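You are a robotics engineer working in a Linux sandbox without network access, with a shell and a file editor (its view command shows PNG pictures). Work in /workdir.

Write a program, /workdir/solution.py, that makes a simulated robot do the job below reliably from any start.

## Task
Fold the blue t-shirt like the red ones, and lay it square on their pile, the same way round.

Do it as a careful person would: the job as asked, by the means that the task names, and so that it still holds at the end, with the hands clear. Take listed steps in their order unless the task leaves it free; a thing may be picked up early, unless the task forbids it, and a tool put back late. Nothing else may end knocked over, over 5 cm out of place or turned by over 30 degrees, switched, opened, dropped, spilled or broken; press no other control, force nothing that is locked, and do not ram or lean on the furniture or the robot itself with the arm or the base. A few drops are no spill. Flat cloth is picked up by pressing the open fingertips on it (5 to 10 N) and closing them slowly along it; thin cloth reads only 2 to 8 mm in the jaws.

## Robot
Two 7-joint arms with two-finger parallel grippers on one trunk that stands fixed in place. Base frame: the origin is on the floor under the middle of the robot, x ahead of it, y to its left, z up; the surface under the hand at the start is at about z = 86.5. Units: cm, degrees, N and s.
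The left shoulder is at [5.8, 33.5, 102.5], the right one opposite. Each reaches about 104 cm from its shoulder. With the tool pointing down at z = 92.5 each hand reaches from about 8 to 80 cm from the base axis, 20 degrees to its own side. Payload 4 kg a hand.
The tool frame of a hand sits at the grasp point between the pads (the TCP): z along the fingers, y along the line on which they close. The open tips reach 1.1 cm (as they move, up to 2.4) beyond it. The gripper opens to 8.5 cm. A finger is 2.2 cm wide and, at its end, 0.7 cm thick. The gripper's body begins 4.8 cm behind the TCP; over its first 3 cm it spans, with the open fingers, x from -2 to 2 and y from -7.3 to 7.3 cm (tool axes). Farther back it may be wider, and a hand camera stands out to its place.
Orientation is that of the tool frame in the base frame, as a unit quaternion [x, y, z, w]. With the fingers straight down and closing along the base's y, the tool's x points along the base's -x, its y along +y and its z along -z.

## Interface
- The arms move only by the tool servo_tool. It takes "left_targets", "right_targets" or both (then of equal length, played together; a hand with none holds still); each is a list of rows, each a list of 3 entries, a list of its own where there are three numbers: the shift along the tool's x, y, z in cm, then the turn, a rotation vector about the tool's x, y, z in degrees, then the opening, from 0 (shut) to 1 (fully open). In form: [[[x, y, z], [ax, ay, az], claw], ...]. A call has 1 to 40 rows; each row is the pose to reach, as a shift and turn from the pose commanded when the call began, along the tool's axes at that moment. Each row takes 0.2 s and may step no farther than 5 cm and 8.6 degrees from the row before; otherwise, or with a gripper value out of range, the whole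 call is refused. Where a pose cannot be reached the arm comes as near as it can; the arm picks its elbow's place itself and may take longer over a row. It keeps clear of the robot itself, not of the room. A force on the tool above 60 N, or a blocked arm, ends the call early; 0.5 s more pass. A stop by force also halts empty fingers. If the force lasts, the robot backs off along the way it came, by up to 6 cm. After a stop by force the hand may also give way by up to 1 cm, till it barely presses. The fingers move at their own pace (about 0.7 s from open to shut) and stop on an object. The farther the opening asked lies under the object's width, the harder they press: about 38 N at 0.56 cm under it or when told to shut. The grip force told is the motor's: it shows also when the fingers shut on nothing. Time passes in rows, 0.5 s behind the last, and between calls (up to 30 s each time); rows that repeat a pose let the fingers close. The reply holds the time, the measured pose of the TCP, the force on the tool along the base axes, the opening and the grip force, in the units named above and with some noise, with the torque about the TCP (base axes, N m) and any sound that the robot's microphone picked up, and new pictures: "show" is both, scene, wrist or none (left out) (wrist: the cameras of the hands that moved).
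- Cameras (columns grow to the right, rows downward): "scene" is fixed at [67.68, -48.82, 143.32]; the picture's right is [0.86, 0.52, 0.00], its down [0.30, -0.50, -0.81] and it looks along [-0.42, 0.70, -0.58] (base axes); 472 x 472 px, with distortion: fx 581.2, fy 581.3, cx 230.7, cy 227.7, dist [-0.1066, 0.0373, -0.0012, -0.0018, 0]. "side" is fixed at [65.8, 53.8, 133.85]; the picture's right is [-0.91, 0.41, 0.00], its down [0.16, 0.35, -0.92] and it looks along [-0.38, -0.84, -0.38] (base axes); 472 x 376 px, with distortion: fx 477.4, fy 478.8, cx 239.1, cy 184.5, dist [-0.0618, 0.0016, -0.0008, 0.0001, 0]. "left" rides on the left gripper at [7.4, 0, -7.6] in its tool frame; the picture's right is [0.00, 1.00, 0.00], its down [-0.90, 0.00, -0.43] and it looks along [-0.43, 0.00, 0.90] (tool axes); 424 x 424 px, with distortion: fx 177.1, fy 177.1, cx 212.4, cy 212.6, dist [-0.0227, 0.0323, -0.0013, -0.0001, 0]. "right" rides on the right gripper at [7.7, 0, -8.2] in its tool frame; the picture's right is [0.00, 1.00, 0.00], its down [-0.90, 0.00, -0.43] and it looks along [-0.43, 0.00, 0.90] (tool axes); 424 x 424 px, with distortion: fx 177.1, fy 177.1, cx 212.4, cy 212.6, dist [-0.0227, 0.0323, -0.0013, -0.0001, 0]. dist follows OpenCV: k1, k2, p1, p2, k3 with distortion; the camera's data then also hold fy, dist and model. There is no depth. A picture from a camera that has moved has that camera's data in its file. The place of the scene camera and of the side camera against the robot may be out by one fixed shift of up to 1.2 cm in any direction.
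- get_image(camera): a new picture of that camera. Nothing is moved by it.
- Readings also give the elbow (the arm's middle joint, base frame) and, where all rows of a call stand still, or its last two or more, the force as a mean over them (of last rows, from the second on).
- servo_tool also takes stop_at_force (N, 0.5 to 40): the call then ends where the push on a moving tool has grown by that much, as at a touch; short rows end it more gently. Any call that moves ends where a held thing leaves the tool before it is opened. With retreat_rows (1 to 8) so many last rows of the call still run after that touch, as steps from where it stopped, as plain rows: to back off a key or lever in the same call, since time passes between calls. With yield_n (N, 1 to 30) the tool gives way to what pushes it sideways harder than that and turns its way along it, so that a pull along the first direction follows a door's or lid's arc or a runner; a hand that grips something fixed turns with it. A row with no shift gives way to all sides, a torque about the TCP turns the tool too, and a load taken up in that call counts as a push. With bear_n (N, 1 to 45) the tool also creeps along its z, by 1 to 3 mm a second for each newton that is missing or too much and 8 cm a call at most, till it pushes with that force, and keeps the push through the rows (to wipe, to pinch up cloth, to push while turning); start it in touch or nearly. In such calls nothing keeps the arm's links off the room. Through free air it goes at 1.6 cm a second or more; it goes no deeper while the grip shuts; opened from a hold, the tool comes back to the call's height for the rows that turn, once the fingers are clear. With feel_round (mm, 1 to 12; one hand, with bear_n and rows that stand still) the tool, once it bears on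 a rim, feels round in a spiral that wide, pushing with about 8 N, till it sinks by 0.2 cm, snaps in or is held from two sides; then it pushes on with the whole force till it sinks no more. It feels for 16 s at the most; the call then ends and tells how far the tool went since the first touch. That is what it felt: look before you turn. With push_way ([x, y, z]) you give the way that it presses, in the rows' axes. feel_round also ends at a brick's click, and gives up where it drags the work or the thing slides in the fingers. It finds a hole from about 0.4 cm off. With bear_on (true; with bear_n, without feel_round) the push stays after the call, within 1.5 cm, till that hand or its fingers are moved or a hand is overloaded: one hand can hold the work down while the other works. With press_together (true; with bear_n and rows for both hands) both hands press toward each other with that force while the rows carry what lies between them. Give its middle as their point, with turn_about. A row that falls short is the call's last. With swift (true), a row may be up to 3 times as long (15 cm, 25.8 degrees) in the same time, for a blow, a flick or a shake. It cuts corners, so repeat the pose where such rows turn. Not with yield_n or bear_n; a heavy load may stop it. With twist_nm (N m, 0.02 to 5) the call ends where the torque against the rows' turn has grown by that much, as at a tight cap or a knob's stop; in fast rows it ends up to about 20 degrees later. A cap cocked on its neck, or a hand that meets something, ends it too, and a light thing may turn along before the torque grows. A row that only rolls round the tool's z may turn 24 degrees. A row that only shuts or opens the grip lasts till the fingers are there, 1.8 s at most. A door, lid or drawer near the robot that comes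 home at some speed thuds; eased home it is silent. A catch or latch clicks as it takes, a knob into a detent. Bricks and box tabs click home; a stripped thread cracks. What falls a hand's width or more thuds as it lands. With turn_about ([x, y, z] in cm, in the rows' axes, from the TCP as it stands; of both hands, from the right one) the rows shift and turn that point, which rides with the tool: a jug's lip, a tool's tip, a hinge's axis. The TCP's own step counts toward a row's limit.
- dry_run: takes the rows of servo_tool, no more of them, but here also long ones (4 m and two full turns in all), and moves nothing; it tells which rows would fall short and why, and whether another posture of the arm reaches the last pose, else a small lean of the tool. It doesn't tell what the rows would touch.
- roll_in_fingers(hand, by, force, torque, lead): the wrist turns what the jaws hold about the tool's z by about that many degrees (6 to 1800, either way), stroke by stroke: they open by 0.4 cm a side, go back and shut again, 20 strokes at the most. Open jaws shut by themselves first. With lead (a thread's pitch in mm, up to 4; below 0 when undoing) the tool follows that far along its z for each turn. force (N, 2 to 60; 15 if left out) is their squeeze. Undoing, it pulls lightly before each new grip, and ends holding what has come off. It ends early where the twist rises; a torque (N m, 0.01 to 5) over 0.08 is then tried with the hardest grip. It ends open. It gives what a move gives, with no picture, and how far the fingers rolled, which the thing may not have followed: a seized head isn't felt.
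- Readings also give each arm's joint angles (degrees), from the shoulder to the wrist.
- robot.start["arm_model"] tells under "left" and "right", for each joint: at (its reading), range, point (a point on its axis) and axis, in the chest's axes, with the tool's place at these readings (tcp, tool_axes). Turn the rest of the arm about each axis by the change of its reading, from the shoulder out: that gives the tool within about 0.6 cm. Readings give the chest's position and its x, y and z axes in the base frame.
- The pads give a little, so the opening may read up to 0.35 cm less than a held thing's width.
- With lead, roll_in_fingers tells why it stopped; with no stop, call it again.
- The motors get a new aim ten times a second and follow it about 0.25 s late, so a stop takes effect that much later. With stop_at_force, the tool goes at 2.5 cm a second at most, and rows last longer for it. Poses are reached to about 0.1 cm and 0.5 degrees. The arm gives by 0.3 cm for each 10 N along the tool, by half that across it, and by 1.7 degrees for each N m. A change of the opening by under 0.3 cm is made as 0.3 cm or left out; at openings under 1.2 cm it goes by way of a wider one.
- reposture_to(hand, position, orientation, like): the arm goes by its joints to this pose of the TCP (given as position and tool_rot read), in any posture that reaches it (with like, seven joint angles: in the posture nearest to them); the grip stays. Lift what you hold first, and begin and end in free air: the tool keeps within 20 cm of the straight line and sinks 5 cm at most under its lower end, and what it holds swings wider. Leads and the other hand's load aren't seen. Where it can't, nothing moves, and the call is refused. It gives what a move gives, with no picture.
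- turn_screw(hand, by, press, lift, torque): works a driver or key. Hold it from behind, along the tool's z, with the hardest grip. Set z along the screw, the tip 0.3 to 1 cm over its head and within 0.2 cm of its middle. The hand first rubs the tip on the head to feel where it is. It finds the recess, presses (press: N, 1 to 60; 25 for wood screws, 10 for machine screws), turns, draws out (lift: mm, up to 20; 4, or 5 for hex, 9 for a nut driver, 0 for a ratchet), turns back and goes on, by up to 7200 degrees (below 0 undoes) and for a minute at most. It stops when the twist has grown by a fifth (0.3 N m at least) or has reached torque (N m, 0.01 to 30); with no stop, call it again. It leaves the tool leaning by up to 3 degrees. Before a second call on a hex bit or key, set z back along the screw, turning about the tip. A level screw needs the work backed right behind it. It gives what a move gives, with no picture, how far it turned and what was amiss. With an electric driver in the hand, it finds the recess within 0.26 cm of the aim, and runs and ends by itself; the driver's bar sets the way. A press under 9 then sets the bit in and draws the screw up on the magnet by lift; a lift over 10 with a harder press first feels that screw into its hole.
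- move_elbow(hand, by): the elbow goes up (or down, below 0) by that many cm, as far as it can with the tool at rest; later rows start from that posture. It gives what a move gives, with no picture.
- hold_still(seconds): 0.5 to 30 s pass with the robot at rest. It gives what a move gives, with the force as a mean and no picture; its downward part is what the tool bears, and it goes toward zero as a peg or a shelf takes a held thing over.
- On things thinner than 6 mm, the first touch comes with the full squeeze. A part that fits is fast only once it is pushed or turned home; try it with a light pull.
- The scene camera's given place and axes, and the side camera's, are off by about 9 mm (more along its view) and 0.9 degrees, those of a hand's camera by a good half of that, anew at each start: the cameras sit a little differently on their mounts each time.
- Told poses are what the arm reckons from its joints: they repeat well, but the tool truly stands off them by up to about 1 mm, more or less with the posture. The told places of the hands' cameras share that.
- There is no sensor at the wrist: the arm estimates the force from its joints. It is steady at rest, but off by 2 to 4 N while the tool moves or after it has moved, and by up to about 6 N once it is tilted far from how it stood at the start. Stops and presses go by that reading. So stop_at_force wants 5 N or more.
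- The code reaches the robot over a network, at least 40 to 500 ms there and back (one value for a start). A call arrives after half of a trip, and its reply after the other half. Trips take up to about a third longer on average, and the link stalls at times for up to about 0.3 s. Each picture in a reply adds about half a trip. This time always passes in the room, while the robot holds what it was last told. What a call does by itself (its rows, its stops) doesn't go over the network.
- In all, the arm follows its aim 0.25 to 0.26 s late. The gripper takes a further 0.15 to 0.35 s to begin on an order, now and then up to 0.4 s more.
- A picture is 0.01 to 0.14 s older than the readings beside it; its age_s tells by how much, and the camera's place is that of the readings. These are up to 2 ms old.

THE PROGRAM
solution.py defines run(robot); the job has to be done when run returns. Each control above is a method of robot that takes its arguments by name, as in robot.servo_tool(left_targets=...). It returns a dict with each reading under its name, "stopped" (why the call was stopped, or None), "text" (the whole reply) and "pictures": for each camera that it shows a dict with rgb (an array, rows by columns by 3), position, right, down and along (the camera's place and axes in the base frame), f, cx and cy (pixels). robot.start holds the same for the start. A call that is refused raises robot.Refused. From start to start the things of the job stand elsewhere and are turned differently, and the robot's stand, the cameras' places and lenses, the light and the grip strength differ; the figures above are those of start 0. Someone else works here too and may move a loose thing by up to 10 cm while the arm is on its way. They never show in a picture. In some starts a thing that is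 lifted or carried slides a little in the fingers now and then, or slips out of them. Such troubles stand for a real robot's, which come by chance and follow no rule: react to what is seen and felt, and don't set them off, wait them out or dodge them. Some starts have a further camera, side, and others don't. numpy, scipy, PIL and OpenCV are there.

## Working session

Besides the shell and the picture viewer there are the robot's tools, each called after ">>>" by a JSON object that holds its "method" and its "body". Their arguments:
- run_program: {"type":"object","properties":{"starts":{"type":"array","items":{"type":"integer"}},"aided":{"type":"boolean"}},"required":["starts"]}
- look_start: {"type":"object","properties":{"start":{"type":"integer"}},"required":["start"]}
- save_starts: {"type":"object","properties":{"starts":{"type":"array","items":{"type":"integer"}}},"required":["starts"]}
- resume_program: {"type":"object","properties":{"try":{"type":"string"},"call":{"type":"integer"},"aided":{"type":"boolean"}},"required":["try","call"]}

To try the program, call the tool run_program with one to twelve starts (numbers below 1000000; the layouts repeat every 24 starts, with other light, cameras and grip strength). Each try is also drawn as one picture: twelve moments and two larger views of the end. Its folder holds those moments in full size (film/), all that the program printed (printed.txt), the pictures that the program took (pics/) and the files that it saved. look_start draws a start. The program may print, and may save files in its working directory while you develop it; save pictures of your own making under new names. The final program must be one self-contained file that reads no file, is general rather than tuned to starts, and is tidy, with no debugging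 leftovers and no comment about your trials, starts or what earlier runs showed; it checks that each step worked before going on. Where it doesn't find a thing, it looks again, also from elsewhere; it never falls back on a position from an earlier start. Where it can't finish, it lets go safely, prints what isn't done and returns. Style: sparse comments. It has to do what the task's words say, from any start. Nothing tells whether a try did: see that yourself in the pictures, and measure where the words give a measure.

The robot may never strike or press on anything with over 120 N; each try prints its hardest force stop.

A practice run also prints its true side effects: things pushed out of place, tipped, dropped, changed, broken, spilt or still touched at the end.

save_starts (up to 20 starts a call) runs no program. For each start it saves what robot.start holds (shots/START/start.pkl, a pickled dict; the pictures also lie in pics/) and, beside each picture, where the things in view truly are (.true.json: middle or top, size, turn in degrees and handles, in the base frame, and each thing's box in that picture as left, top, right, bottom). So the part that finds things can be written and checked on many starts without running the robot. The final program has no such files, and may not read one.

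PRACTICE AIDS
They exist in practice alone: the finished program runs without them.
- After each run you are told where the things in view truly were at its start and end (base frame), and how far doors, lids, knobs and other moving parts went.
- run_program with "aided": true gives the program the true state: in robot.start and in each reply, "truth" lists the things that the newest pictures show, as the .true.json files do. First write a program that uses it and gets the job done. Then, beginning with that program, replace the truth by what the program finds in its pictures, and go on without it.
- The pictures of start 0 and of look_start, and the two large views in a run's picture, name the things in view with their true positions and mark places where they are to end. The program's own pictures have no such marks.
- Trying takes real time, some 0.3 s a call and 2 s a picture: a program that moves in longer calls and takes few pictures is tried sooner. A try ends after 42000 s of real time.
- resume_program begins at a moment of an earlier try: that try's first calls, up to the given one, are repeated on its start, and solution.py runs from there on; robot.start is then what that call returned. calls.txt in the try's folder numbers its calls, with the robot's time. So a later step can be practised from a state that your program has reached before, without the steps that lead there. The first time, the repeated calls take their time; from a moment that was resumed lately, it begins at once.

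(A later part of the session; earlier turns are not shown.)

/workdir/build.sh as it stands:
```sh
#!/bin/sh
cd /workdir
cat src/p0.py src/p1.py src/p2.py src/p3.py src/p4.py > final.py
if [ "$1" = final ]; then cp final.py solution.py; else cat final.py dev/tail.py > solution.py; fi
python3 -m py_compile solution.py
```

```bash
cd /workdir; cat src/p4.py; cat dev/tail.py
```

```text
# ---------------------------------------------------------------- the job

AHEAD, LEFT = vec(1, 0), vec(0, 1)
TIME_LIMIT = 1500.0


class Job:
    def __init__(self, robot):
        self.rig, self.eyes = Rig(robot), Eyes()
        self.near = self.far = self.left_edge = self.middle = self.pile = self.pile_top = None

    def note(self, text):
        print(f"{self.rig.state['t']:6.1f} s  {text}")

    # ---- looking

    def photograph(self, tips, yaw=0.0, tilt=15.0, idle=None):
        rig = self.rig
        goals = {h: rig.pose(h, tip, SIDE[h] * yaw, 1.0, tilt * AHEAD) for h, tip in tips.items()} | (idle or {})
        for _ in range(2):
            with self.trying():
                pictures = rig.move({h: [rig.cleared(h), goals[h]] for h in goals}, show="wrist")["pictures"]
                return [(h, pictures[h]) for h in tips]
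        raise GiveUp("the hand cameras can't be brought over the table")

    def look_over(self, centre, gap=14.0, height=37.0, yaw=0.0):
        return self.photograph({h: vec(centre[0] - 16, SIDE[h] * max(SIDE[h] * centre[1] + gap, -8), TABLE + height)
                                for h in HANDS}, yaw)

    def aside(self, busy, places):
        """A pose for the other hand, clear of the places where the busy one will go."""
        rig, h = self.rig, HANDS[busy == "left"]
        y = SIDE[h] * np.clip(max(SIDE[h] * p[1] for p in places) + 36, 20, 75)
        return {h: rig.pose(h, vec(39, min(y, self.left_edge + 12), TABLE + 30), 0.0, rig.claw[h])}

    def on_table(self):
        return (GX > self.near - 6) & (GX < self.far + 6)

    def look(self, height=0.5):
        for shift in (0, -25, -50):
            centre = self.middle + shift * LEFT
            cloth = Cloth(self.eyes.views(self.look_over(centre), TABLE + height), within=self.on_table())
            if cloth.found and abs(cloth.centre[1] - centre[1]) > 22:
                shots = self.look_over(vec(centre[0], min(cloth.centre[1], self.left_edge - 15)))
                cloth = Cloth(self.eyes.views(shots, self.surface(cloth.centre, height)[2]), within=self.on_table())
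            if cloth.found:
                return cloth
        raise GiveUp("the blue t-shirt is not to be seen on the table")

    def survey(self):
        rig = self.rig
        shots = [(h, rig.state["pictures"][h]) for h in HANDS]
        self.eyes.learn(dict(shots))
        for h in HANDS:
            rig.reposture(h, *rig.home(h)[:2])
        for centre, gap in ((vec(60, 2), 24), (vec(66, 12), 20), (vec(52, -12), 22)):
            shots += self.look_over(centre, gap, 40)
            self.eyes.learn(dict(shots[-2:]))
            views = self.eyes.views(shots, TABLE)
            cloth = Cloth(views[2:])
            if cloth.found:
                self.near, self.far, _, self.left_edge = find_mat(views, cloth.centre)
                if np.isfinite(self.near + self.far + self.left_edge):
                    break
        else:
            raise GiveUp("the blue t-shirt or the mat under it is not to be seen")
        rig.wall, rig.flank = self.far + 6.5, self.left_edge + 18
        self.middle = vec((self.near + self.far) / 2, np.clip(0, self.left_edge - 43, self.left_edge - 33))
        for height, yaw in ((27, 70), (21, -60)):
            self.eyes.learn(dict(self.look_over(self.middle + 15 * AHEAD, 22, height, yaw)))
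        self.find_pile(shots)

    def look_down_on(self, point):
        """Two pictures by the right hand, from over the near and the far end of a folded shirt."""
        return [shot for dx, tilt in ((-10, 5), (0, -5)) for shot in self.photograph(
            {"right": at(point + dx * AHEAD, TABLE + 24)}, tilt=tilt, idle=self.aside("right", [point]))]

    def height_of(self, shots, cloth):
        """The level at which two pictures of a garment's top agree best."""
        core = morph(cloth.mask, cv2.MORPH_ERODE, 2.0)
        levels, scores = TABLE + np.arange(1, 12.1, 0.5), []
        for z in levels:
            a, b = self.eyes.views(shots, z)
            both = core & a.seen & b.seen
            scores.append(np.corrcoef(a.light[both], b.light[both])[0, 1] if area(both) > 40 else 0.0)
        k = np.clip(np.argmax(scores), 1, len(levels) - 2)
        low, best, high = scores[k - 1:k + 2]
        return levels[k] + 0.25 * np.clip((low - high) / (low - 2 * best + high - 1e-9), -2, 2)

    def find_pile(self, shots=()):
        within = (GX > self.near - 1) & (GX < self.far) & (GY < self.left_edge - 3)
        guess = self.pile.centre if self.pile else None
        for shift in (-25, -45, None):
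            if guess is None:
                red = Cloth(self.eyes.views(shots, TABLE + 3), "red", within)
                guess = red.centre if red.found else None
            for _ in range(0 if guess is None else 3):
                shots = self.look_down_on(guess)
                red = Cloth(self.eyes.views(shots, TABLE + 4), "red", within)
                if not red.found:
                    break
                if norm(red.centre - guess) < 3.5:
                    self.pile_top = self.height_of(shots, red)
                    red = Cloth(self.eyes.views(shots, self.pile_top - 0.5), "red", within)
                    self.pile = Box(red)
                    if red.stripes.any() and (points(red.stripes).mean(0) - red.centre) @ self.pile.up > 0:
                        raise GiveUp("the pile's collars point at the robot, and it can't lay a shirt that way")
                    return
                guess = red.centre
            if shift:
                shots, guess = self.look_over(self.middle + shift * LEFT), None
        raise GiveUp("the pile of red t-shirts is not to be seen")

    # ---- handling cloth

    def surface(self, p, layers=0.0):
        return at(p, (self.pile_top + 0.6 if self.pile.covers(p, 1.5) else TABLE) + layers)

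    def pinch_one(self, point, closing, path, tilt=UPRIGHT):
        """Pinches with the hand that reaches the point, and then the path with that tilt, more easily."""
        rig = self.rig

        def effort(h):
            cost, yaw, _ = rig.grip(h, point, closing)
            off = np.array([rig.lean_for(h, p, yaw, tilt) - tilt for p in path])
            return cost + np.mean((off ** 2).sum(1) / 40 ** 2 + (off @ unit(tilt) / 8) ** 2) + 2 * (SIDE[h] * tilt[1] > 0)
        h = min(HANDS, key=effort)
        rig.pinch({h: (point, closing)}, self.aside(h, [point, *path, path[-1][:2] - 0.4 * tilt]))
        return h

    def drag_out(self, point, inward):
        """Hangs the shirt from one point and lays it out leftward, so that it lies long."""
        rig, x = self.rig, self.middle[0]
        start = max(self.middle[1] - 28, self.pile.centre[1] + self.pile.size[1] / 2 + 12)
        path = [at(point, TABLE + 22), vec(x - 3, (point[1] + start) / 2, TABLE + 49), vec(x - 3, start, TABLE + 49),
                vec(x, start + 11, TABLE + 42), vec(x, start + 46, TABLE + 6), vec(x, start + 51, TABLE + 1)]
        h = self.pinch_one(self.surface(point), heading(inward), path[2::3])
        rig.carry({h: path}, turn=(90 - rig.yaw[h]) % 180 - 90)
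        rig.release({h: 3 * LEFT})

    def stretch_out(self, grips, span, drop, way, thick=0.0):
        """Hangs the shirt taut between two (point, outward) grips and lays it down, moving the given way along x."""
        rig = self.rig
        grips = dict(zip(HANDS, sorted(grips, key=lambda g: -g[0][1])))
        skew = wrap(heading(grips["left"][0] - grips["right"][0]) - 90)
        rig.pinch({h: (self.surface(p), heading(out)) for h, (p, out) in grips.items()}, thick=thick)
        end = self.near + 41 if way > 0 else max(self.near + 6, 33)
        start = max(end - way * (drop + 5), 24)
        line = ((np.clip(start, self.near + 8, self.far - 12), drop + 4), (start, drop + 4),
                (start + 9 * way, drop - 3), (end - 4 * way, 4), (end, 0.8))
        paths = {h: [rig.tip(h) + 10 * UP] + [vec(x, self.middle[1] + SIDE[h] * span / 2, TABLE + z) for x, z in line]
                 for h in HANDS}
        rig.carry(paths, turn=-skew)
        rig.release({h: vec(2.5 * way, 2.5 * SIDE[h]) for h in HANDS})

    def fold_over(self, starts, ends, layers, lift, tilt):
        """Turns a flap over along an arc, the fingers tipping with it."""
        rig, paths, leans = self.rig, {}, {}
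        angles = np.linspace(0, np.pi, 8)[1:]
        for h in starts:
            a, b = starts[h], ends[h]
            first, rise = yaw_and_lean(rig.axes(h))[1], 0.5 + 0.36 * norm(b - a)
            paths[h] = [at(a + u * (b - a), TABLE + layers + rise * v + lift * u)
                        for u, v in zip((1 - np.cos(angles)) / 2, np.sin(angles))]
            leans[h] = [first + u * tilt * unit(a - b) for u in angles / np.pi]
        rig.carry(paths, leans=leans, step=3.5)
        rig.back_off(starts)

    def let_go(self):
        """Sets down whatever is held, over the mat, and frees the hands."""
        rig = self.rig
        held = [h for h in HANDS if rig.holds(h)]
        with contextlib.suppress(Mishap):
            if held and max(rig.tip(h)[2] for h in held) > TABLE + 8:
                shift = at(self.middle - np.mean([rig.tip(h)[:2] for h in held], 0), 0)
                idle = {} if len(held) == 2 else self.aside(held[0], [self.middle, rig.tip(held[0])])
                if idle:
                    rig.move({h: [rig.cleared(h), pose] for h, pose in idle.items()})
                rig.carry({h: [at(rig.tip(h) + shift, max(rig.tip(h)[2], TABLE + 12)),
                               at(rig.tip(h) + shift + at(6 * AHEAD, 0), TABLE + 6)] for h in held})
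        for h in HANDS:
            with contextlib.suppress(Mishap):
                if rig.claw[h] < BITE:
                    rig.move({h: [(rig.tip(h), rig.axes(h), BITE)] * 4})
        rig.retire()

    @contextlib.contextmanager
    def trying(self):
        try:
            yield
        except Mishap as why:
            self.note(str(why))
            self.let_go()

    # ---- spreading

    def spread(self, last):
        """Works the shirt until it lies open and face down, its collar toward the robot; returns its pose."""
        rounds, shunned = 0, []
        while self.rig.state["t"] < TIME_LIMIT:
            cloth = self.look()
            flat = Flat(cloth)
            pose = flat.pose
            smooth = flat.hem_error < 28 + 11 * min(rounds, 2) and flat.top_error < 75 + 20 * min(rounds, 2)
            if smooth and not flat.face_up and pose.up[0] < -0.96 and self.near + 38 < pose.origin[0] < self.far + 1:
                return pose, cloth
            hold = self.choose_hold(cloth, flat, last) if rounds < 3 else None
            with self.trying():
                if hold:
                    self.note(f"laying it out by its {hold[0]}")
                    rounds += hold[0] == "shoulders"
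                    self.stretch_out(*hold[1:])
                    last = hold[0]
                else:
                    self.note("hanging it from a corner")
                    corner = self.choose_corner(cloth, flat, last, shunned)
                    inward = unit(cloth.inward(corner) + unit(cloth.centre - corner))
                    shunned.append(corner)
                    self.drag_out(corner + (2.0 if last == "fold" else 3.0) * inward, inward)
                    last, rounds, shunned = "fold" if last == "folding" else "corner", 0, []
        raise GiveUp("the blue t-shirt would not lie open")

    @staticmethod
    def choose_corner(cloth, flat, last, shunned):
        """The place to hang the shirt from with one hand; best is the cuff that belongs on the left."""
        if not shunned:
            if flat.hem_open:
                side = -np.sign(flat.pose.left[1])
                return cloth.corner(flat.pose.world(sided(CUFF, side)), side * flat.pose.left, 8)
            if last == "folding":
                return cloth.farthest(-AHEAD - LEFT)
            if last in ("fold", "corner"):
                return cloth.farthest(0.3 * AHEAD - LEFT)
        return cloth.free_corner(shunned)

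    @staticmethod
    def choose_hold(cloth, flat, last):
        """The two-handed hang that opens the shirt further, if there is one: its name and stretch_out's arguments.

        A hang smooths the end that hangs free, so hem and shoulders take turns."""
        pose = flat.pose
        if flat.hem_open:
            if pose.up[0] * (1 if flat.face_up else -1) < 0.6:
                return None
            if last == "hem" and flat.top_error < 260:
                edge = pose.local(cloth.edge)
                outs = [unit(pose.up + 0.4 * s * pose.left) for s in (1, -1)]
                spots = [cloth.farthest(pose.up, np.abs(edge[:, 1] - 13.3 * s) < 0.5) for s in (1, -1)]
                hold = "shoulders", [(p - 1.5 * out, out) for p, out in zip(spots, outs)], 26.0, 36.0, -1
            else:
                outs = [unit(s * pose.left - pose.up) for s in (1, -1)]
                spots = [cloth.corner(pose.world(sided(HEM, s)), out) for s, out in zip((1, -1), outs)]
                hold = "hem", [(p - 2.0 * out, out) for p, out in zip(spots, outs)], 27.5, 40.0, 1, 0.28
        elif last == "corner" and np.ptp(cloth.edge[:, 1]) > 38:
            lead = cloth.farthest(LEFT)
            along = unit(lead - cloth.edge[np.linalg.norm(cloth.edge - lead, axis=1).argmax()])
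            tail = cloth.farthest(0.9 * leftward(along) - along, (lead - cloth.edge) @ along > np.ptp(cloth.edge @ along) - 7.5)
            a, b = lead + 2.0 * cloth.inward(lead), tail + 1.6 * cloth.inward(tail, 3.0)
            hold = "ends", [(a, along), (b, tail - b)], min(norm(a - b) + 2, 47.5), 28.0, -1
        elif last != "sleeves" and area(cloth.mask) > 710 and (doubled := Doubled(cloth)).error < 165:
            tips = [cloth.corner(tip, out, 6) for tip, out in doubled.cuffs]
            hold = "sleeves", [(tip + 2.0 * cloth.inward(tip), -cloth.inward(tip)) for tip in tips], 41.5, 32.0, -1
        else:
            return None
        (a, _), (b, _) = hold[1]
        return hold if abs(unit(a - b)[1]) > 0.57 and norm(a - b) > 16 else None

    # ---- folding

    def fold_in(self, pose, start, end):
        """Folds the cloth sideways from one point of the pattern to another."""
        a, b = pose.world(start), pose.world(end)
        h = self.pinch_one(self.surface(a), heading(pose.left), [at(b, TABLE + 2)], 35 * unit(a - b))
        self.fold_over({h: a}, {h: b}, 0.0, 1.8, 35)

    def fold_sides(self, pose, cloth, hem_out, wide):
        """Folds in the corners of the hem if they lie out, else the sleeves or what else lies too wide."""
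        local, half = pose.local(cloth.edge), self.pile.size[1] / 2
        for side in (-1, 1):
            mine = side * local[:, 1] > 0
            if hem_out.any():
                if (hem_out & mine).any():
                    x, y = pose.local(cloth.farthest(side * pose.left - pose.up, hem_out & mine)) + vec(1.8, -0.8 * side)
                    self.fold_in(pose, vec(x, y), vec(x, 2 * side * (half - 1.3) - y))
            elif (wide & mine).any():
                tip = cloth.farthest(side * pose.left + 0.15 * pose.up, wide & mine)
                x, y = pose.local(tip + 1.4 * cloth.inward(tip))
                end = vec(x + 1.2, min(2 * half + 0.4 - abs(y), 2.0)) if abs(y) > half + 3 else vec(x, 2 * half - 2 - abs(y))
                self.fold_in(pose, vec(x, y), sided(end, side))

    def fold_hem(self, pose, cloth):
        local = pose.local(cloth.points)
        hem, top = np.quantile(local[np.abs(local[:, 1]) < 7, 0], 0.01) - 0.4, local[:, 0].max()
        edges = np.quantile(local[local[:, 0] < hem + 6, 1], [0.02, 0.98])
        reach = np.clip(7.3, np.ptp(edges) / 2 - 1.6, np.ptp(edges) / 2)
        grip, fold = hem + 1.5, top - self.pile.size[0]
        starts = {h: pose.world(vec(grip, edges.mean() - SIDE[h] * reach)) for h in HANDS}
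        # The cloth curls back under the fingers, so they stop short of the mirrored place.
        ends = {h: pose.world(vec(2 * fold - grip - 7.0, -SIDE[h] * reach)) for h in HANDS}
        self.rig.pinch({h: (self.surface(starts[h], 0.15), heading(pose.left)) for h in HANDS})
        self.fold_over(starts, ends, 0.15, 3.0, 30)

    def is_parcel(self, box):
        return np.abs(box.size - self.pile.size).max() < 3.5 and box.fill > 0.78

    def fold(self, pose, cloth):
        """Folds the sides in and the hem up to the collar; returns the parcel's box."""
        half = self.pile.size[1] / 2
        for attempt in range(8):
            local = pose.local(cloth.edge)
            if np.ptp(local[:, 0]) < 39:
                if self.is_parcel(Box(cloth)):
                    return Box(cloth)
                break
            hem_out = (local[:, 0] < 8) & (np.abs(local[:, 1]) > half + 2.8)
            wide = np.abs(local[:, 1]) > half + (2.0 if attempt < 4 else 2.6)
            with self.trying():
                self.note("folding the sides in" if wide.any() else "folding the hem up")
                if wide.any():
                    self.fold_sides(pose, cloth, hem_out, wide)
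                else:
                    self.fold_hem(pose, cloth)
            cloth = self.look(1.0 if wide.any() else 2.0)
        raise Mishap("the folds did not come out")

    # ---- stacking

    def lay_on_pile(self, parcel):
        """Hangs the parcel from its fold and lays it over backward, collar first, which turns its front up."""
        rig, pile = self.rig, self.pile
        length, reach = parcel.size[0], max(parcel.size[1] / 2 - 2.0, 7.0)
        starts = {h: parcel.place(length / 2 - 1.6, SIDE[h] * reach) for h in HANDS}
        line = np.array([(length - 1, length + 0.5), (length - 3, length - 4), (length / 2, length / 2 - 0.5), (3, 4), (0, 2)])
        for short in np.arange(0, 10, 0.5):
            along = line[:, 0] * (1 - min(short, 2.5) / length) - max(short - 2.5, 0) - length / 2 + 2.8
            across = np.clip(short - 3.5, 0, 1.0)
            lays = {h: [at(pile.place(x, across + SIDE[h] * reach), self.pile_top + z) for x, z in zip(along, line[:, 1])]
                    for h in HANDS}
            if all(rig.reaches(h, lays[h][0], -90.0) for h in HANDS):
                break
        self.note("laying it on the pile")
        rig.pinch({h: (self.surface(starts[h], 0.4), heading(parcel.up)) for h in HANDS},
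                  bound={h: lays[h][-1] for h in HANDS}, claw=0.55)
        first = {h: yaw_and_lean(rig.axes(h))[1] for h in HANDS}
        top = lays["left"][0][2]
        lifts = {h: [at(starts[h] - parcel.up, TABLE + 7), at(starts[h] - 7 * parcel.up, TABLE + 17),
                     at(starts[h] - 11 * parcel.up, top)] for h in HANDS}
        between = {h: [lifts[h][-1] + u * (lays[h][0] - lifts[h][-1]) + z * UP
                       for u, z in ((0.35, 2), (0.7, 2), (1, 1), (1, 0.5), (1, 0), (1, 0))] for h in HANDS}
        rig.carry({h: lifts[h] + between[h] for h in HANDS}, wrap(heading(pile.up) - heading(parcel.up)),
                  {h: [first[h]] * 9 for h in HANDS}, step=3.5)
        rig.carry({h: lays[h][1:] for h in HANDS},
                  leans={h: [first[h] + t * pile.up for t in (0, 10, 20, 25)] for h in HANDS}, step=2.5)
        rig.release({h: -2.0 * pile.up for h in HANDS})

    def stack(self, parcel):
        for _ in range(3):
            self.find_pile()
            with self.trying():
                return self.lay_on_pile(parcel)
            before, parcel = parcel, Box(self.look(2.0))
            if self.pile.covers(parcel.centre):
                return
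            if not self.is_parcel(parcel) or norm(parcel.centre - before.centre) > 12:
                break
        raise Mishap("the folded shirt did not get to the pile")

    def tuck(self, outward, place, by):
        """Pushes in what sticks out at a place on the shirt's edge, the fingertips just above the pile's top."""
        rig, z = self.rig, self.pile_top + 1.0
        start, end = at(place + 3.0 * outward, z), at(place + (1.1 - by) * outward, z)
        rig.untwist()
        axes = rig.grip("right", end, heading(outward) + 90)[2]
        way = [start + 9 * UP, start + 2 * UP] + [start + u * (end - start) for u in (0, 0.3, 0.5, 0.7, 0.85, 1, 1, 1, 0)]
        rig.move({"right": [rig.cleared("right")] + [(p, axes, 0.35) for p in way + [start + 9 * UP]]})

    def inspect(self):
        """Looks down both sides of the pile; returns the shirt's box and what is wrong, apart from a bulge."""
        pile = self.pile
        shots = self.look_down_on(pile.place(0, 9)) + self.look_down_on(pile.place(0, -9))
        cloth = Cloth(self.eyes.views(shots, self.pile_top + 2.0), within=self.on_table())
        if not cloth.found:
            raise Mishap("it is not on the pile")
        box = Box(cloth)
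        pile.follow(self.eyes.views(shots, self.pile_top), cloth.mask)
        off = np.array([pile.up, pile.left]) @ (box.centre - pile.centre)
        turn, thick = heading(box.up) - heading(pile.up), self.height_of(shots[1:3], cloth) - self.pile_top
        self.note(f"on the pile: {box.size.round(1)} cm against its {pile.size.round(1)}, {off.round(1)} cm off its middle, "
                  f"turned by {turn:.0f} degrees, {thick:.1f} cm thick, sticking out by {box.overhang:.1f} cm")
        faults = {
            "its size differs from the pile's": np.abs(box.size - pile.size).max() > 2.3,
            "it is not square on the pile": (np.abs(off) + np.abs(box.size - pile.size) / 2).max() > 2.2 or abs(turn) > 6,
            "it is not smooth and square": box.fill < 0.86 or thick > 4.5,
            "its front is not on top": area(cloth.print) < 60 or (points(cloth.print).mean(0) - box.centre) @ pile.up > 0}
        return box, [text for text, found in faults.items() if found]

    def square_up(self):
        for tucks_left in (2, 1, 0):
            box, faults = self.inspect()
            if faults:
                raise Mishap(faults[0])
            if box.overhang <= (1.1 if tucks_left else 1.4):
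                return
            if tucks_left:
                with self.trying():
                    self.tuck(*box.bulge, box.overhang + 0.5)
        raise Mishap("a part of it sticks out")

    def do(self):
        self.survey()
        last = None
        while True:
            try:
                self.stack(self.fold(*self.spread(last)))
                return self.square_up()
            except Mishap as why:
                if self.rig.state["t"] > TIME_LIMIT - 300:
                    raise
                self.note(f"{why}; starting over")
                last = "folding"


def run(robot):
    job = Job(robot)
    try:
        job.do()
        print("Done: the blue t-shirt lies folded on the pile.")
    except (GiveUp, Mishap, robot.Refused, ValueError, IndexError) as why:
        job.let_go()
        print(f"Not done: the blue t-shirt is not folded on the pile; {why}.")


# ---- development only: record every call
import pickle as _pickle, time as _time
TIME_LIMIT = 720.0
_run = run


class _Recorder:
    def __init__(self, robot):
        self._robot, self.Refused, self.start, self._t0 = robot, robot.Refused, robot.start, _time.time()
        self._n = 0
        self._save("start", {}, robot.start)

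    def _save(self, name, args, r):
        with open("rec.pkl", "ab") as f:
            _pickle.dump((name, args, dict(r)), f)
        with open("log.txt", "a") as f:
            print(self._n, name, "t", r.get("t"), "real %.0f" % (_time.time() - self._t0), r.get("stopped") or "", *[
                f"| {h[0]} {r[h + '_position']} F{r[h + '_wrist_force']} o{r[h + '_opening']} q{[round(a) for a in r[h + '_joint angles']]}"
                for h in HANDS if h + "_position" in r], "SHORT " + r["text"][-200:].replace("\n", " ") if "short" in r.get("text", "") else "", file=f)
        self._n += 1

    def __getattr__(self, name):
        def call(**args):
            r = getattr(self._robot, name)(**args)
            self._save(name, args, r)
            return r
        return call


def _spy(cls, name, text):
    old = getattr(cls, name)

    def new(self, *a):
        print("          " + text(self, *a))
        return old(self, *a)
    setattr(cls, name, new)


_flat_init = Flat.__init__


def _flat(self, cloth):
    _flat_init(self, cloth)
    print(f"          area {area(cloth.mask):.0f}, hem error {self.hem_error:.0f}, top error {self.top_error:.0f}, "
          f"face {'up' if self.face_up else 'down'}, collar at {heading(self.pose.up):.0f} degrees")


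Flat.__init__ = _flat
_spy(Job, "stack", lambda s, p: f"parcel {p.size.round(1)} at {heading(p.up):.0f}, overhang {p.overhang:.1f} fill {p.fill:.2f}")


def run(robot):
    _run(robot if robot.__class__.__name__ in ("Fake", "Replay") else _Recorder(robot))
```

View /workdir/tmp/f20.png

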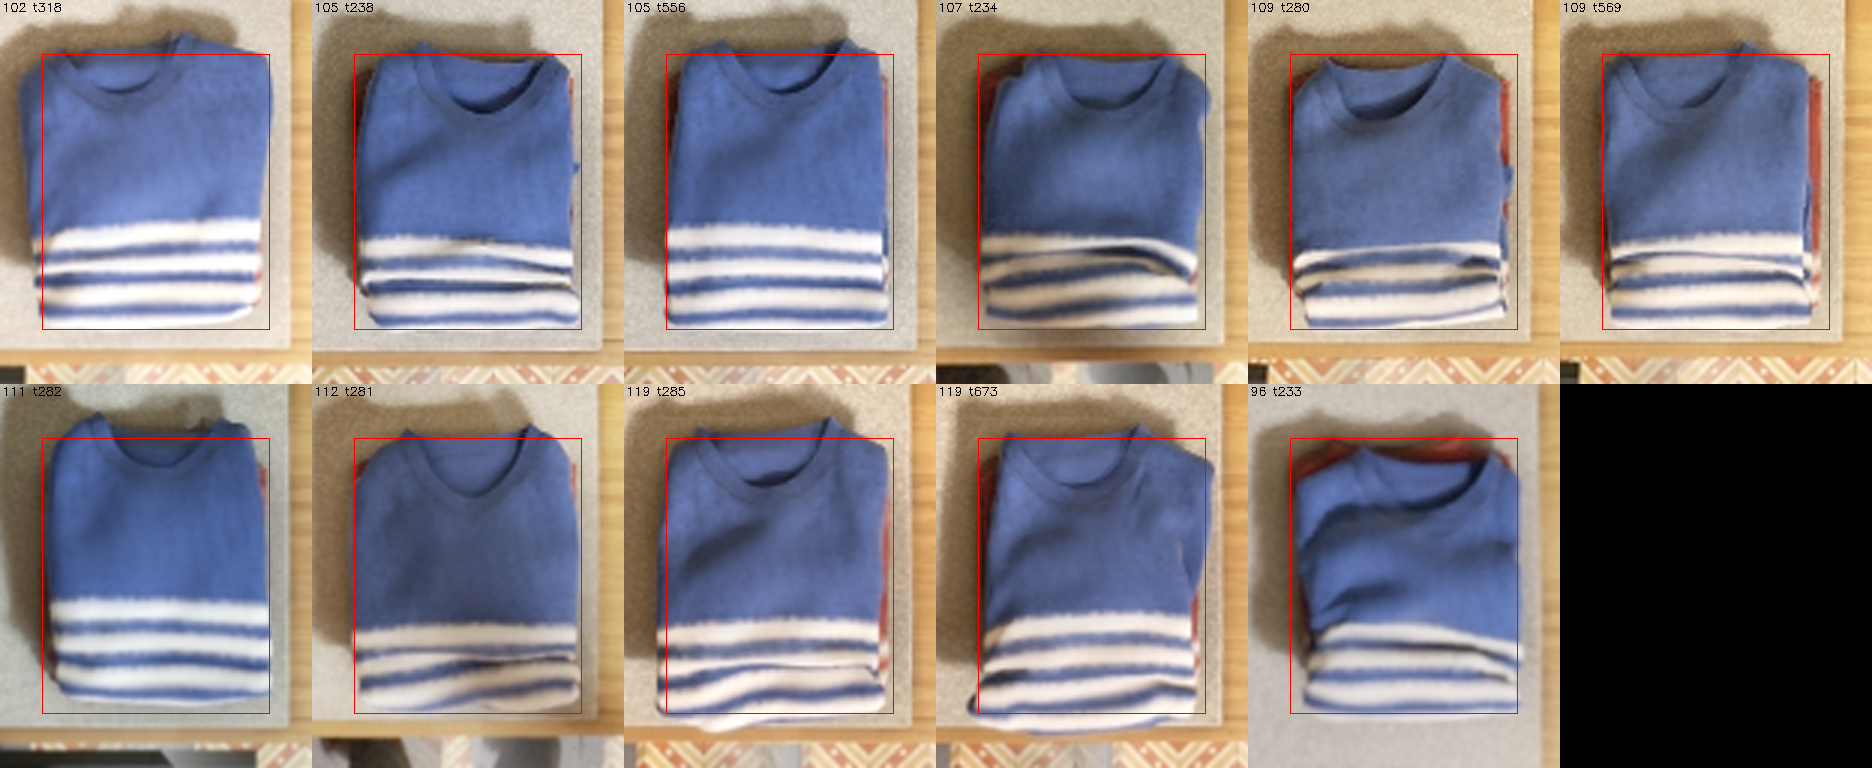

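```bash
cd /workdir; ls runs | tail -20; for r in runs/020_*; do echo == $r; cat $r/printed.txt | grep -v "area " ; done; ls runs/020_96; cat dev/fin2.py
```

```text
015_start30
015_start72
016_start72
017_start72
018_start12
018_start3
018_start5
018_start7
019_start34
019_start46
019_start50
019_start54
020_start102
020_start105
020_start107
020_start109
020_start111
020_start112
020_start119
020_start96
== runs/020_start102
  37.0 s  hanging it from a corner
  62.8 s  laying it out by its ends
  83.5 s  laying it out by its sleeves
 108.1 s  laying it out by its hem
 134.1 s  laying it out by its shoulders
 159.0 s  folding the sides in
 199.2 s  folding the sides in
 239.8 s  folding the hem up
          parcel [21.9 19.3] at -2, overhang 0.5 fill 0.92
 271.9 s  laying it on the pile
 317.7 s  on the pile: [24.4 19.8] cm against its [22.3 18.5], [0.6 0.5] cm off its middle, turned by 1 degrees, 3.3 cm thick, sticking out by 0.9 cm
Done: the blue t-shirt lies folded on the pile.
== runs/020_start105
  38.4 s  hanging it from a corner
  60.1 s  laying it out by its ends
  79.7 s  laying it out by its hem
 105.6 s  folding the sides in
 138.0 s  folding the sides in
 168.8 s  folding the hem up
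          parcel [22.6 17.9] at -0, overhang 0.7 fill 0.91
 199.8 s  laying it on the pile
 238.4 s  on the pile: [23.3 17.7] cm against its [22.4 18.3], [ 0.2 -0.3] cm off its middle, turned by -1 degrees, 3.6 cm thick, sticking out by 0.7 cm
 238.4 s  its front is not on top; starting over
 247.0 s  hanging it from a corner
 272.1 s  hanging it from a corner
 295.4 s  laying it out by its ends
 316.5 s  laying it out by its sleeves
 339.6 s  hanging it from a corner
 361.1 s  laying it out by its ends
 380.7 s  laying it out by its sleeves
 405.3 s  laying it out by its hem
 429.5 s  folding the sides in
 456.9 s  folding the sides in
 488.1 s  folding the hem up
          parcel [22.7 18. ] at -0, overhang 0.6 fill 0.93
 518.7 s  laying it on the pile
 556.4 s  on the pile: [24.3 17.9] cm against its [22.6 18.4], [ 0.3 -0.2] cm off its middle, turned by -2 degrees, 3.6 cm thick, sticking out by 0.6 cm
Done: the blue t-shirt lies folded on the pile.
== runs/020_start107
  36.3 s  hanging it from a corner
  59.3 s  laying it out by its ends
  77.5 s  laying it out by its hem
  98.5 s  laying it out by its shoulders
 124.1 s  folding the sides in
 152.6 s  folding the sides in
 179.9 s  folding the hem up
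          parcel [21.1 17.7] at 1, overhang 0.7 fill 0.93
 200.6 s  laying it on the pile
 234.5 s  on the pile: [22.5 17.8] cm against its [22.6 18.3], [-0.2 -0.3] cm off its middle, turned by -3 degrees, 4.1 cm thick, sticking out by 0.6 cm
Done: the blue t-shirt lies folded on the pile.
== runs/020_start109
  38.1 s  hanging it from a corner
  64.1 s  laying it out by its ends
  85.5 s  laying it out by its hem
 109.1 s  laying it out by its shoulders
 134.3 s  folding the sides in
 168.1 s  folding the sides in
 206.6 s  folding the hem up
          parcel [21.2 17.3] at -0, overhang 0.5 fill 0.93
 235.2 s  laying it on the pile
 279.8 s  on the pile: [22.4 17.4] cm against its [22.6 18.3], [0.1 0.4] cm off its middle, turned by 3 degrees, 4.2 cm thick, sticking out by 1.0 cm
 279.8 s  its front is not on top; starting over
 288.1 s  hanging it from a corner
 317.7 s  hanging it from a corner
 342.1 s  laying it out by its ends
 362.8 s  laying it out by its sleeves
 386.5 s  laying it out by its hem
 412.6 s  folding the sides in
 451.1 s  folding the sides in
 495.2 s  folding the hem up
          parcel [22.2 16.9] at -3, overhang 0.4 fill 0.93
 526.9 s  laying it on the pile
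 569.0 s  on the pile: [23.7 16.7] cm against its [22.3 18.2], [0.2 0.8] cm off its middle, turned by 2 degrees, 3.6 cm thick, sticking out by 0.4 cm
Done: the blue t-shirt lies folded on the pile.
== runs/020_start111
  38.8 s  hanging it from a corner
  61.5 s  laying it out by its ends
  82.7 s  laying it out by its hem
 107.8 s  laying it out by its shoulders
 135.3 s  folding the sides in
 172.4 s  folding the sides in
 211.0 s  folding the hem up
          parcel [21.5 17.9] at 6, overhang 0.8 fill 0.91
 243.0 s  laying it on the pile
 281.6 s  on the pile: [24.1 18.1] cm against its [22.5 18.5], [1.  0.2] cm off its middle, turned by 2 degrees, 3.4 cm thick, sticking out by 0.4 cm
Done: the blue t-shirt lies folded on the pile.
== runs/020_start112
  38.1 s  hanging it from a corner
  62.7 s  laying it out by its ends
  87.7 s  laying it out by its hem
 110.8 s  laying it out by its shoulders
 136.9 s  folding the sides in
 163.2 s  folding the sides in
 189.1 s  folding the hem up
 201.8 s  the fingers shut on nothing
 223.0 s  folding the hem up
          parcel [22.1 18.5] at 3, overhang 0.5 fill 0.92
 246.1 s  laying it on the pile
 280.6 s  on the pile: [23.1 18.6] cm against its [22.5 18.5], [-0.2  0.1] cm off its middle, turned by 3 degrees, 4.3 cm thick, sticking out by 0.5 cm
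Done: the blue t-shirt lies folded on the pile.
== runs/020_start119
  38.0 s  hanging it from a corner
  61.8 s  laying it out by its ends
  82.5 s  laying it out by its hem
 110.9 s  laying it out by its shoulders
 134.9 s  folding the sides in
 167.1 s  folding the sides in
 215.4 s  folding the hem up
          parcel [22.8 18.3] at -2, overhang 1.0 fill 0.95
 242.8 s  laying it on the pile
 284.8 s  on the pile: [25.4 18.5] cm against its [22.5 18.3], [0.1 1.1] cm off its middle, turned by -0 degrees, 3.5 cm thick, sticking out by 0.6 cm
 284.8 s  its size differs from the pile's; starting over
 293.4 s  hanging it from a corner
 324.1 s  hanging it from a corner
 353.2 s  laying it out by its ends
 374.3 s  hanging it from a corner
 398.2 s  laying it out by its ends
 419.8 s  laying it out by its sleeves
 443.3 s  hanging it from a corner
 465.0 s  laying it out by its ends
 487.0 s  laying it out by its hem
 511.9 s  folding the sides in
 557.0 s  folding the sides in
 603.4 s  folding the hem up
          parcel [23.8 17.9] at 3, overhang 0.4 fill 0.92
 630.8 s  laying it on the pile
 673.4 s  on the pile: [25.5 17.5] cm against its [22.5 18.3], [-0.2 -0.4] cm off its middle, turned by -3 degrees, 3.9 cm thick, sticking out by 0.9 cm
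Not done: the blue t-shirt is not folded on the pile; its size differs from the pile's.
== runs/020_start96
  37.5 s  hanging it from a corner
  60.2 s  laying it out by its ends
  79.4 s  laying it out by its hem
 102.6 s  folding the sides in
 131.3 s  folding the sides in
 163.5 s  folding the hem up
          parcel [21.9 18.6] at -1, overhang 0.4 fill 0.92
 195.4 s  laying it on the pile
 232.8 s  on the pile: [22.2 18.1] cm against its [22.6 18.5], [-1.2 -0.6] cm off its middle, turned by -1 degrees, 4.0 cm thick, sticking out by 0.7 cm
Done: the blue t-shirt lies folded on the pile.
"""python3 dev/fin2.py out.png run ...: every inspection on the pile, from above, with the pile's true outline where known"""
import sys,re;sys.path[:0]=['/workdir/dev']
from see import *
ims=[]
for run in sys.argv[2:]:
    E=eyes(run);L=rec.looks(run)
    for l in open(f'runs/{run}/printed.txt'):
        if 'on the pile:' not in l: continue
        t=float(l.split()[0]);k=min(range(len(L)),key=lambda k:abs(L[k][1]-t))
        sh=[x[2][-1] for x in L[k-3:k+1]];c=np.mean([s[1]['position'][:2] for s in sh],0)-[2.6,0]
        V=E.views(sh,92.0);im=crop(V,c,16,13,3,None,f'{run[9:]} t{t:.0f}');n,m=im.shape[:2]
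        cl=Cloth(V,within=(GX>15)&(GX<92));b=Box(cl)
        print(run,t,'print',area(cl.print),'stripes',area(cl.stripes),'size',b.size.round(1),'fill %.2f'%b.fill)
        cv2.rectangle(im,(int(m/2-9.45*12),int(n/2-11.45*12)),(int(m/2+9.45*12),int(n/2+11.45*12)),(0,0,255),1)
        ims.append(im)
cv2.imwrite(sys.argv[1],np.vstack(sheet(ims,min(6,len(ims)))))ls: cannot access 'runs/020_96': No such file or directory
```

```bash
cd /workdir; ls runs/020_start107 runs/020_start107/film runs/020_start107/pics | head -80; ls dev; tail -32 runs/020_start107/log.txt | cut -c1-260
```

```text
runs/020_start107:
calls.txt
film
film.png
fix.npy
log.txt
pics
printed.txt
rec.pkl
solution.py

runs/020_start107/film:
00_0s.png
01_21s.png
02_32s.png
03_54s.png
04_72s.png
05_85s.png
06_106s.png
07_124s.png
08_149s.png
09_177s.png
10_206s.png
11_235s.png

runs/020_start107/pics:
000_left.json
000_left.png
000_right.json
000_right.png
000_scene.json
000_scene.png
000_side.json
000_side.png
005_left.json
005_left.png
005_right.json
005_right.png
006_left.json
006_left.png
006_right.json
006_right.png
008_left.json
008_left.png
008_right.json
008_right.png
010_left.json
010_left.png
010_right.json
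010_right.png
011_left.json
011_left.png
011_right.json
011_right.png
013_left.json
013_left.png
013_right.json
013_right.png
022_left.json
022_left.png
022_right.json
022_right.png
030_left.json
030_left.png
030_right.json
030_right.png
038_left.json
038_left.png
038_right.json
038_right.png
047_left.json
047_left.png
047_right.json
047_right.png
061_left.json
061_left.png
061_right.json
061_right.png
073_left.json
073_left.png
base0.py
base1.py
dry.txt
e1.py
e2.py
e3.py
e4.py
e5.py
e6.py
e7.py
fin.py
fin2.py
fk.py
fk2.py
kin.py
lib.py
logs.py
mkres.py
mont.py
orth.py
rec.py
see.py
strip.py
tail.py
tips.py
vis0.py
vis1.py
zoom.py
34 servo_tool t 135.6 real 2302  | l [74.87, 30.03, 90.19] F[1.1, 1.6, -1.0] o0.32 q[25, 67, 34, 34, 4, 85, -10] | r [38.92, -20.01, 119.06] F[0.6, -0.7, 1.0] o8.53 q[26, 6, 4, 74, 0, 100, -21] 
35 servo_tool t 138.2 real 2340  | l [74.44, 28.52, 101.77] F[1.8, 0.4, -3.0] o3.0 q[25, 57, 33, 30, 4, 91, -6] | r [38.92, -19.99, 119.06] F[1.0, 0.1, -0.1] o8.53 q[26, 6, 4, 74, 0, 100, -21] 
36 servo_tool t 140.5 real 2346  | l [75.27, 16.93, 91.45] F[-0.2, 0.7, -1.9] o3.8 q[18, 62, 18, 29, -15, 86, -11] | r [39.02, -20.0, 118.94] F[1.1, -0.2, -0.4] o8.53 q[25, 6, 5, 74, -1, 100, -21] 
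37 servo_tool t 143.5 real 2402  | l [75.34, 16.95, 89.11] F[1.1, -2.0, -0.5] o0.24 q[18, 62, 18, 32, -14, 82, -10] | r [39.01, -20.0, 118.94] F[1.0, -0.1, -0.6] o8.53 q[25, 6, 5, 74, -1, 100, -21] 
38 servo_tool t 145.8 real 2470  | l [75.32, 29.15, 90.27] F[-0.8, -1.1, -0.1] o0.24 q[-12, 62, 1, 40, -37, 82, 17] | r [39.02, -19.98, 118.95] F[1.2, -0.7, -0.7] o8.53 q[25, 6, 5, 74, -1, 100, -21] 
39 servo_tool t 148.9 real 2519  | l [75.11, 30.78, 101.62] F[-0.2, -1.6, -0.7] o3.04 q[-13, 59, 1, 27, -36, 95, 9] | r [39.02, -19.99, 118.93] F[0.8, 0.3, -0.6] o8.53 q[25, 6, 5, 74, -1, 100, -21] 
40 servo_tool t 152.6 real 2530  | l [41.52, 44.43, 125.9] F[0.8, 0.4, -1.5] o8.53 q[-14, 0, 8, 69, -6, 97, 21] | r [41.39, 7.85, 125.89] F[1.6, 0.8, -0.6] o8.53 q[55, 29, -3, 31, 16, 108, -51] 
41 servo_tool t 155.5 real 2536  | l [47.22, 48.64, 91.47] F[-0.4, 0.8, -0.8] o3.84 q[-14, 26, 10, 99, -6, 56, 26] | r [39.0, -19.95, 118.91] F[0.7, 0.3, -0.2] o8.53 q[24, 6, 2, 74, 0, 100, -21] 
42 servo_tool t 158.6 real 2601  | l [47.45, 48.54, 89.18] F[-0.8, -0.1, 4.7] o0.56 q[-14, 28, 10, 101, -6, 52, 26] | r [39.01, -19.97, 118.9] F[0.7, 0.3, 0.2] o8.53 q[24, 6, 2, 74, 0, 100, -21] 
43 servo_tool t 162.4 real 2731  | l [46.01, 29.24, 90.03] F[0.9, 0.1, -1.0] o0.56 q[39, 33, 15, 104, 28, 62, -43] | r [39.02, -19.97, 118.91] F[0.2, 1.8, 0.1] o8.53 q[24, 6, 2, 74, 0, 100, -21] 
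44 servo_tool t 165.7 real 2801  | l [45.85, 27.57, 101.47] F[1.3, 1.2, -1.9] o2.96 q[41, 24, 14, 93, 27, 80, -36] | r [39.02, -19.96, 118.9] F[0.3, 1.0, 0.6] o8.53 q[24, 6, 2, 74, 0, 100, -21] 
45 servo_tool t 168.2 real 2808  | l [46.02, 12.66, 91.47] F[0.3, 0.2, -0.8] o3.84 q[30, 27, 5, 98, -2, 56, -22] | r [39.02, -23.27, 118.98] F[0.1, 0.3, -0.1] o8.53 q[20, 5, 5, 75, -1, 100, -15] 
46 servo_tool t 171.8 real 2881  | l [46.14, 12.75, 89.25] F[-1.3, 0.8, 7.6] o0.36 q[31, 28, 6, 100, -4, 52, -21] | r [39.0, -23.27, 118.97] F[-0.2, 0.6, -0.1] o8.53 q[20, 5, 5, 75, -1, 100, -15] 
47 servo_tool t 174.8 real 2964  | l [44.52, 30.38, 89.97] F[-0.9, -0.1, 0.8] o0.36 q[-25, 29, -3, 112, -39, 58, 51] | r [39.04, -23.27, 118.96] F[1.4, 0.3, 0.2] o8.53 q[20, 5, 5, 75, -1, 100, -15] 
48 servo_tool t 177.4 real 3021  | l [44.43, 32.09, 101.41] F[1.3, -0.9, -0.9] o2.96 q[-26, 19, -1, 101, -34, 76, 40] | r [39.05, -23.28, 118.95] F[1.3, 0.1, 0.1] o8.53 q[20, 5, 5, 75, -1, 100, -15] 
49 servo_tool t 179.9 real 3030  | l [41.58, 44.4, 125.98] F[0.8, 1.6, -2.5] o8.53 q[-21, 1, 1, 68, -6, 97, 21] | r [41.5, 7.9, 125.8] F[1.0, -1.0, -0.1] o8.53 q[56, 29, -2, 30, 15, 108, -52] 
50 servo_tool t 183.5 real 3042  | l [75.91, 36.82, 91.55] F[-0.7, -0.7, -0.9] o3.84 q[-4, 59, -1, 35, 0, 82, 6] | r [74.52, 22.22, 91.69] F[0.7, -0.5, -0.7] o3.8 q[47, 66, 4, 33, 25, 47, -45] 
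51 servo_tool t 186.6 real 3105  | l [75.94, 36.85, 89.3] F[-0.5, -0.5, 2.5] o0.32 q[-4, 59, 0, 38, 0, 78, 5] | r [74.61, 22.03, 89.31] F[0.8, -0.8, -0.2] o0.2 q[47, 67, 5, 34, 25, 44, -46] 
52 servo_tool t 190.8 real 3225  | l [45.81, 37.63, 92.0] F[1.3, -0.3, -1.0] o0.32 q[-16, 11, -5, 125, -12, 26, 24] | r [44.66, 22.52, 90.96] F[2.1, -1.2, -0.4] o0.2 q[92, 48, 29, 95, 73, 29, -127] 
53 servo_tool t 193.5 real 3318  | l [44.83, 37.77, 103.79] F[0.8, 0.9, -0.9] o2.92 q[-16, 0, -4, 112, -9, 50, 20] | r [42.35, 21.69, 101.72] F[1.8, -2.6, -0.4] o3.0 q[86, 33, 18, 92, 59, 36, -103] 
54 servo_tool t 196.1 real 3329  | l [41.47, 44.41, 125.89] F[0.7, 0.1, -2.4] o8.53 q[-20, 0, 3, 68, -6, 97, 22] | r [41.43, 7.92, 125.78] F[1.1, 0.2, -0.8] o8.53 q[58, 29, 5, 31, 10, 108, -49] 
55 servo_tool t 199.0 real 3339  | l [39.14, 27.49, 119.02] F[0.7, -1.1, -1.8] o8.53 q[-3, 4, -13, 76, 1, 100, -10] | r [39.67, -8.52, 113.0] F[0.4, 0.4, 0.0] o8.53 q[43, 11, 6, 79, 2, 86, -38] 
56 servo_tool t 200.6 real 3345  | l [38.98, 27.37, 118.92] F[0.0, -0.4, -1.0] o8.53 q[-3, 4, -13, 76, 1, 100, -11] | r [50.05, -8.49, 113.05] F[-0.4, 1.4, -0.9] o8.53 q[31, 31, 8, 49, -6, 105, -26] 
57 servo_tool t 206.0 real 3387  | l [54.77, 37.67, 92.01] F[0.9, 0.7, -0.8] o4.72 q[-29, 36, -18, 87, -11, 63, 105] | r [55.13, 22.1, 92.21] F[1.2, 1.7, 0.1] o4.72 q[37, 57, -15, 42, -1, 67, 45] 
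58 servo_tool t 209.8 real 3591  | l [54.94, 37.72, 89.9] F[0.8, 0.1, 4.8] o0.92 q[-29, 37, -18, 88, -10, 60, 105] | r [55.14, 22.32, 89.88] F[0.8, -0.8, 3.0] o0.84 q[37, 58, -15, 44, -1, 64, 46] 
59 servo_tool t 216.0 real 3869  | l [62.16, -0.4, 113.61] F[0.2, 0.1, -0.3] o0.88 q[16, 45, -23, 29, -2, 94, 55] | r [62.45, -16.17, 113.67] F[0.6, 1.5, -1.3] o0.84 q[0, 39, -18, 39, -8, 98, 74] 
60 servo_tool t 219.5 real 4077  | l [41.09, -0.99, 94.31] F[2.3, -1.4, 1.7] o0.92 q[45, 15, -2, 122, 24, 12, 17] | r [41.94, -16.67, 94.55] F[3.9, 1.4, 4.0] o0.84 q[-12, 11, -27, 123, -22, 32, 93] 
61 servo_tool t 223.9 real 4284  | l [39.1, -0.94, 106.07] F[0.8, -1.0, -0.7] o3.8 q[40, 3, -9, 110, 10, 36, 30] | r [39.86, -16.74, 106.39] F[2.2, 0.5, -1.2] o3.84 q[-15, -2, -25, 110, -22, 57, 88] 
62 servo_tool t 227.7 real 4305  | l [39.02, 36.37, 119.01] F[-0.2, -0.2, -1.2] o3.8 q[12, 3, 19, 78, -1, 100, 8] | r [39.54, 0.46, 112.9] F[0.3, -0.4, -1.2] o8.53 q[32, 22, -24, 66, 12, 91, -54] 
63 servo_tool t 229.3 real 4311  | l [38.99, 36.34, 118.91] F[0.5, 0.2, -2.3] o3.8 q[12, 2, 19, 78, -1, 100, 7] | r [49.87, 0.41, 112.95] F[0.6, 0.0, -0.6] o8.53 q[29, 40, -21, 36, 12, 108, -43] 
64 servo_tool t 232.1 real 4321  | l [38.92, 19.98, 119.03] F[1.8, 0.6, -1.4] o3.8 q[26, 6, 6, 74, -1, 100, -21] | r [39.85, -17.55, 112.83] F[0.9, -0.3, 0.1] o8.53 q[8, 5, -20, 86, 4, 84, -29] 
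65 servo_tool t 234.5 real 4331  | l [39.05, 20.01, 118.89] F[0.0, -0.5, -1.0] o3.8 q[26, 6, 6, 74, -1, 100, -20] | r [50.24, -17.69, 112.96] F[1.0, 0.5, -0.4] o8.53 q[8, 26, -18, 58, 6, 101, -24] 
```

```bash
cd /workdir; cat dev/mkres.py; cat dev/rec.py; cat dev/fin.py; cat runs/020_start107/calls.txt | tail -16; python3 - <<'E'
from PIL import Image
ims=[Image.open(f'runs/020_start{n}/film.png') for n in (107,112,111,96)]
print([i.size for i in ims])
E
```

```text
"""python3 dev/mkres.py run body.py : solution.py = final.py + recorder + the survey's result of that run + body(job)"""
import sys,os,subprocess;sys.path[:0]=['/workdir','/workdir/dev']
subprocess.run('./build.sh',cwd='/workdir',check=True)
run=sys.argv[1];f=f'/workdir/runs/{run}/state.txt'
if not os.path.exists(f):
    import rec,importlib.util
    sp=importlib.util.spec_from_file_location('old',f'/workdir/runs/{run}/solution.py');S=importlib.util.module_from_spec(sp);sp.loader.exec_module(S)
    J=S.Job(rec.Replay(run));J.survey();r=lambda v:S.np.round(v,4).tolist()
    open(f,'w').write(repr(dict(fix=r(J.eyes.fix),near=r(J.near),far=r(J.far),left_edge=r(J.left_edge),middle=r(J.middle),pile_top=r(J.pile_top),centre=r(J.pile.centre),up=r(J.pile.up),size=r(J.pile.size))))
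open('/workdir/solution.py','a').write('\n\nSTATE = '+open(f).read()+'''


def resumed(robot):
    job = Job(robot)
    job.eyes.fix, job.middle = vec(*STATE["fix"]), vec(*STATE["middle"])
    job.near, job.far, job.left_edge, job.pile_top = (STATE[k] for k in ("near", "far", "left_edge", "pile_top"))
    job.rig.wall, job.rig.flank = job.far + 6.5, job.left_edge + 18
    job.pile = p = Box.__new__(Box)
    p.centre, p.up, p.size = (vec(*STATE[k]) for k in ("centre", "up", "size"))
    p.left = leftward(p.up)
    return job


'''+open(sys.argv[2]).read()+'''

def run(robot):
    job = resumed(robot if robot.__class__.__name__ in ("Fake", "Replay") else _Recorder(robot))
    try:
        body(job)
    except (GiveUp, Mishap) as why:
        print("gave up", why)
''')
subprocess.run('python3 -m py_compile solution.py',shell=True,cwd='/workdir',check=True)
import pickle,sys,numpy as np
sys.path[:0]=['/workdir','/workdir/dev']
def read(run):
    out=[]
    with open(f'/workdir/runs/{run}/rec.pkl','rb') as f:
        while True:
            try: out.append(pickle.load(f))
            except EOFError: return out
class End(BaseException): pass
class Replay:
    """gives back the recorded replies, whatever is asked"""
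    class Refused(Exception): pass
    def __init__(s,run,upto=10**9): s.rec=read(run)[:upto+1]; s.start=s.rec[0][2]; s.i=0
    def __getattr__(s,name):
        def call(**a):
            s.i+=1
            if s.i>=len(s.rec) or s.rec[s.i][0]!=name: raise End(f'{s.i} {name}')
            return s.rec[s.i][2]
        return call
def looks(run):
    """(call number, time, [(hand, picture)], truth) of every call with hand pictures"""
    out=[]
    for i,(n,a,r) in enumerate(read(run)):
        p=[(h,r['pictures'][h]) for h in('left','right') if h in (r.get('pictures') or {})]
        if p: out.append((i,r['t'],p,r.get('truth')))
    return out
"""python3 dev/fin.py out.png run[:call] ...: the last looks at the pile, from above, and raw"""
import sys;sys.path[:0]=['/workdir/dev']
from see import *
ims=[]
for arg in sys.argv[2:]:
    run,*r=arg.split(':');E=eyes(run);L=[l for l in rec.looks(run) if not r or l[0]<=int(r[0])]
    last=L[-1];red=[t for l in L for t in l[3] or [] if 'red t' in t['name'] and t['centre'][2]>89]
    n=int(os.environ.get("N",4))
    sh=[l[2][-1] for l in L[-n:]];K=blue(last[3])
    c=np.array(red[-1]['centre'][:2]) if red else np.mean([s[1]['position'][:2] for s in sh],0)-[2.4,0]
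    im=crop(E.views(sh,92.0),c,17,15,3,K,arg[4:]);n,m=im.shape[:2]
    cv2.rectangle(im,(int(m/2-9.45*12),int(n/2-11.45*12)),(int(m/2+9.45*12),int(n/2+11.45*12)),(0,0,255),1)
    b=[t for t in last[3] or [] if 'blue' in t['name']]
    if b: print(arg,'K',(K-np.r_[c,90.7]).round(1).tolist(),'corners',(np.array(b[0]['corners'])[:,:2]-c).round(1).tolist(),'top',round(b[0]['top_z']-90.7,1),'mean',round(b[0]['centre'][2]-90.7,1),b[0]['lies_open'])
    raw=[cv2.resize(s[1]['rgb'][20:260,x:x+240,::-1],(m,m),interpolation=cv2.INTER_CUBIC) for s,x in ((sh[0],150),)]
    ims.append(np.vstack([im]+raw))
cv2.imwrite(sys.argv[1],np.vstack(sheet(ims,min(5,len(ims)))))
50 183.5 s servo_tool
51 186.6 s servo_tool
52 190.8 s servo_tool
53 193.5 s servo_tool
54 196.1 s servo_tool
55 199.0 s servo_tool
56 200.6 s servo_tool
57 206.0 s servo_tool
58 209.8 s servo_tool
59 216.0 s servo_tool
60 219.5 s servo_tool
61 223.9 s servo_tool
62 227.7 s servo_tool
63 229.3 s servo_tool
64 232.1 s servo_tool
65 234.5 s servo_tool
[(1280, 1000), (1280, 1000), (1280, 1000), (1280, 1000)]
```

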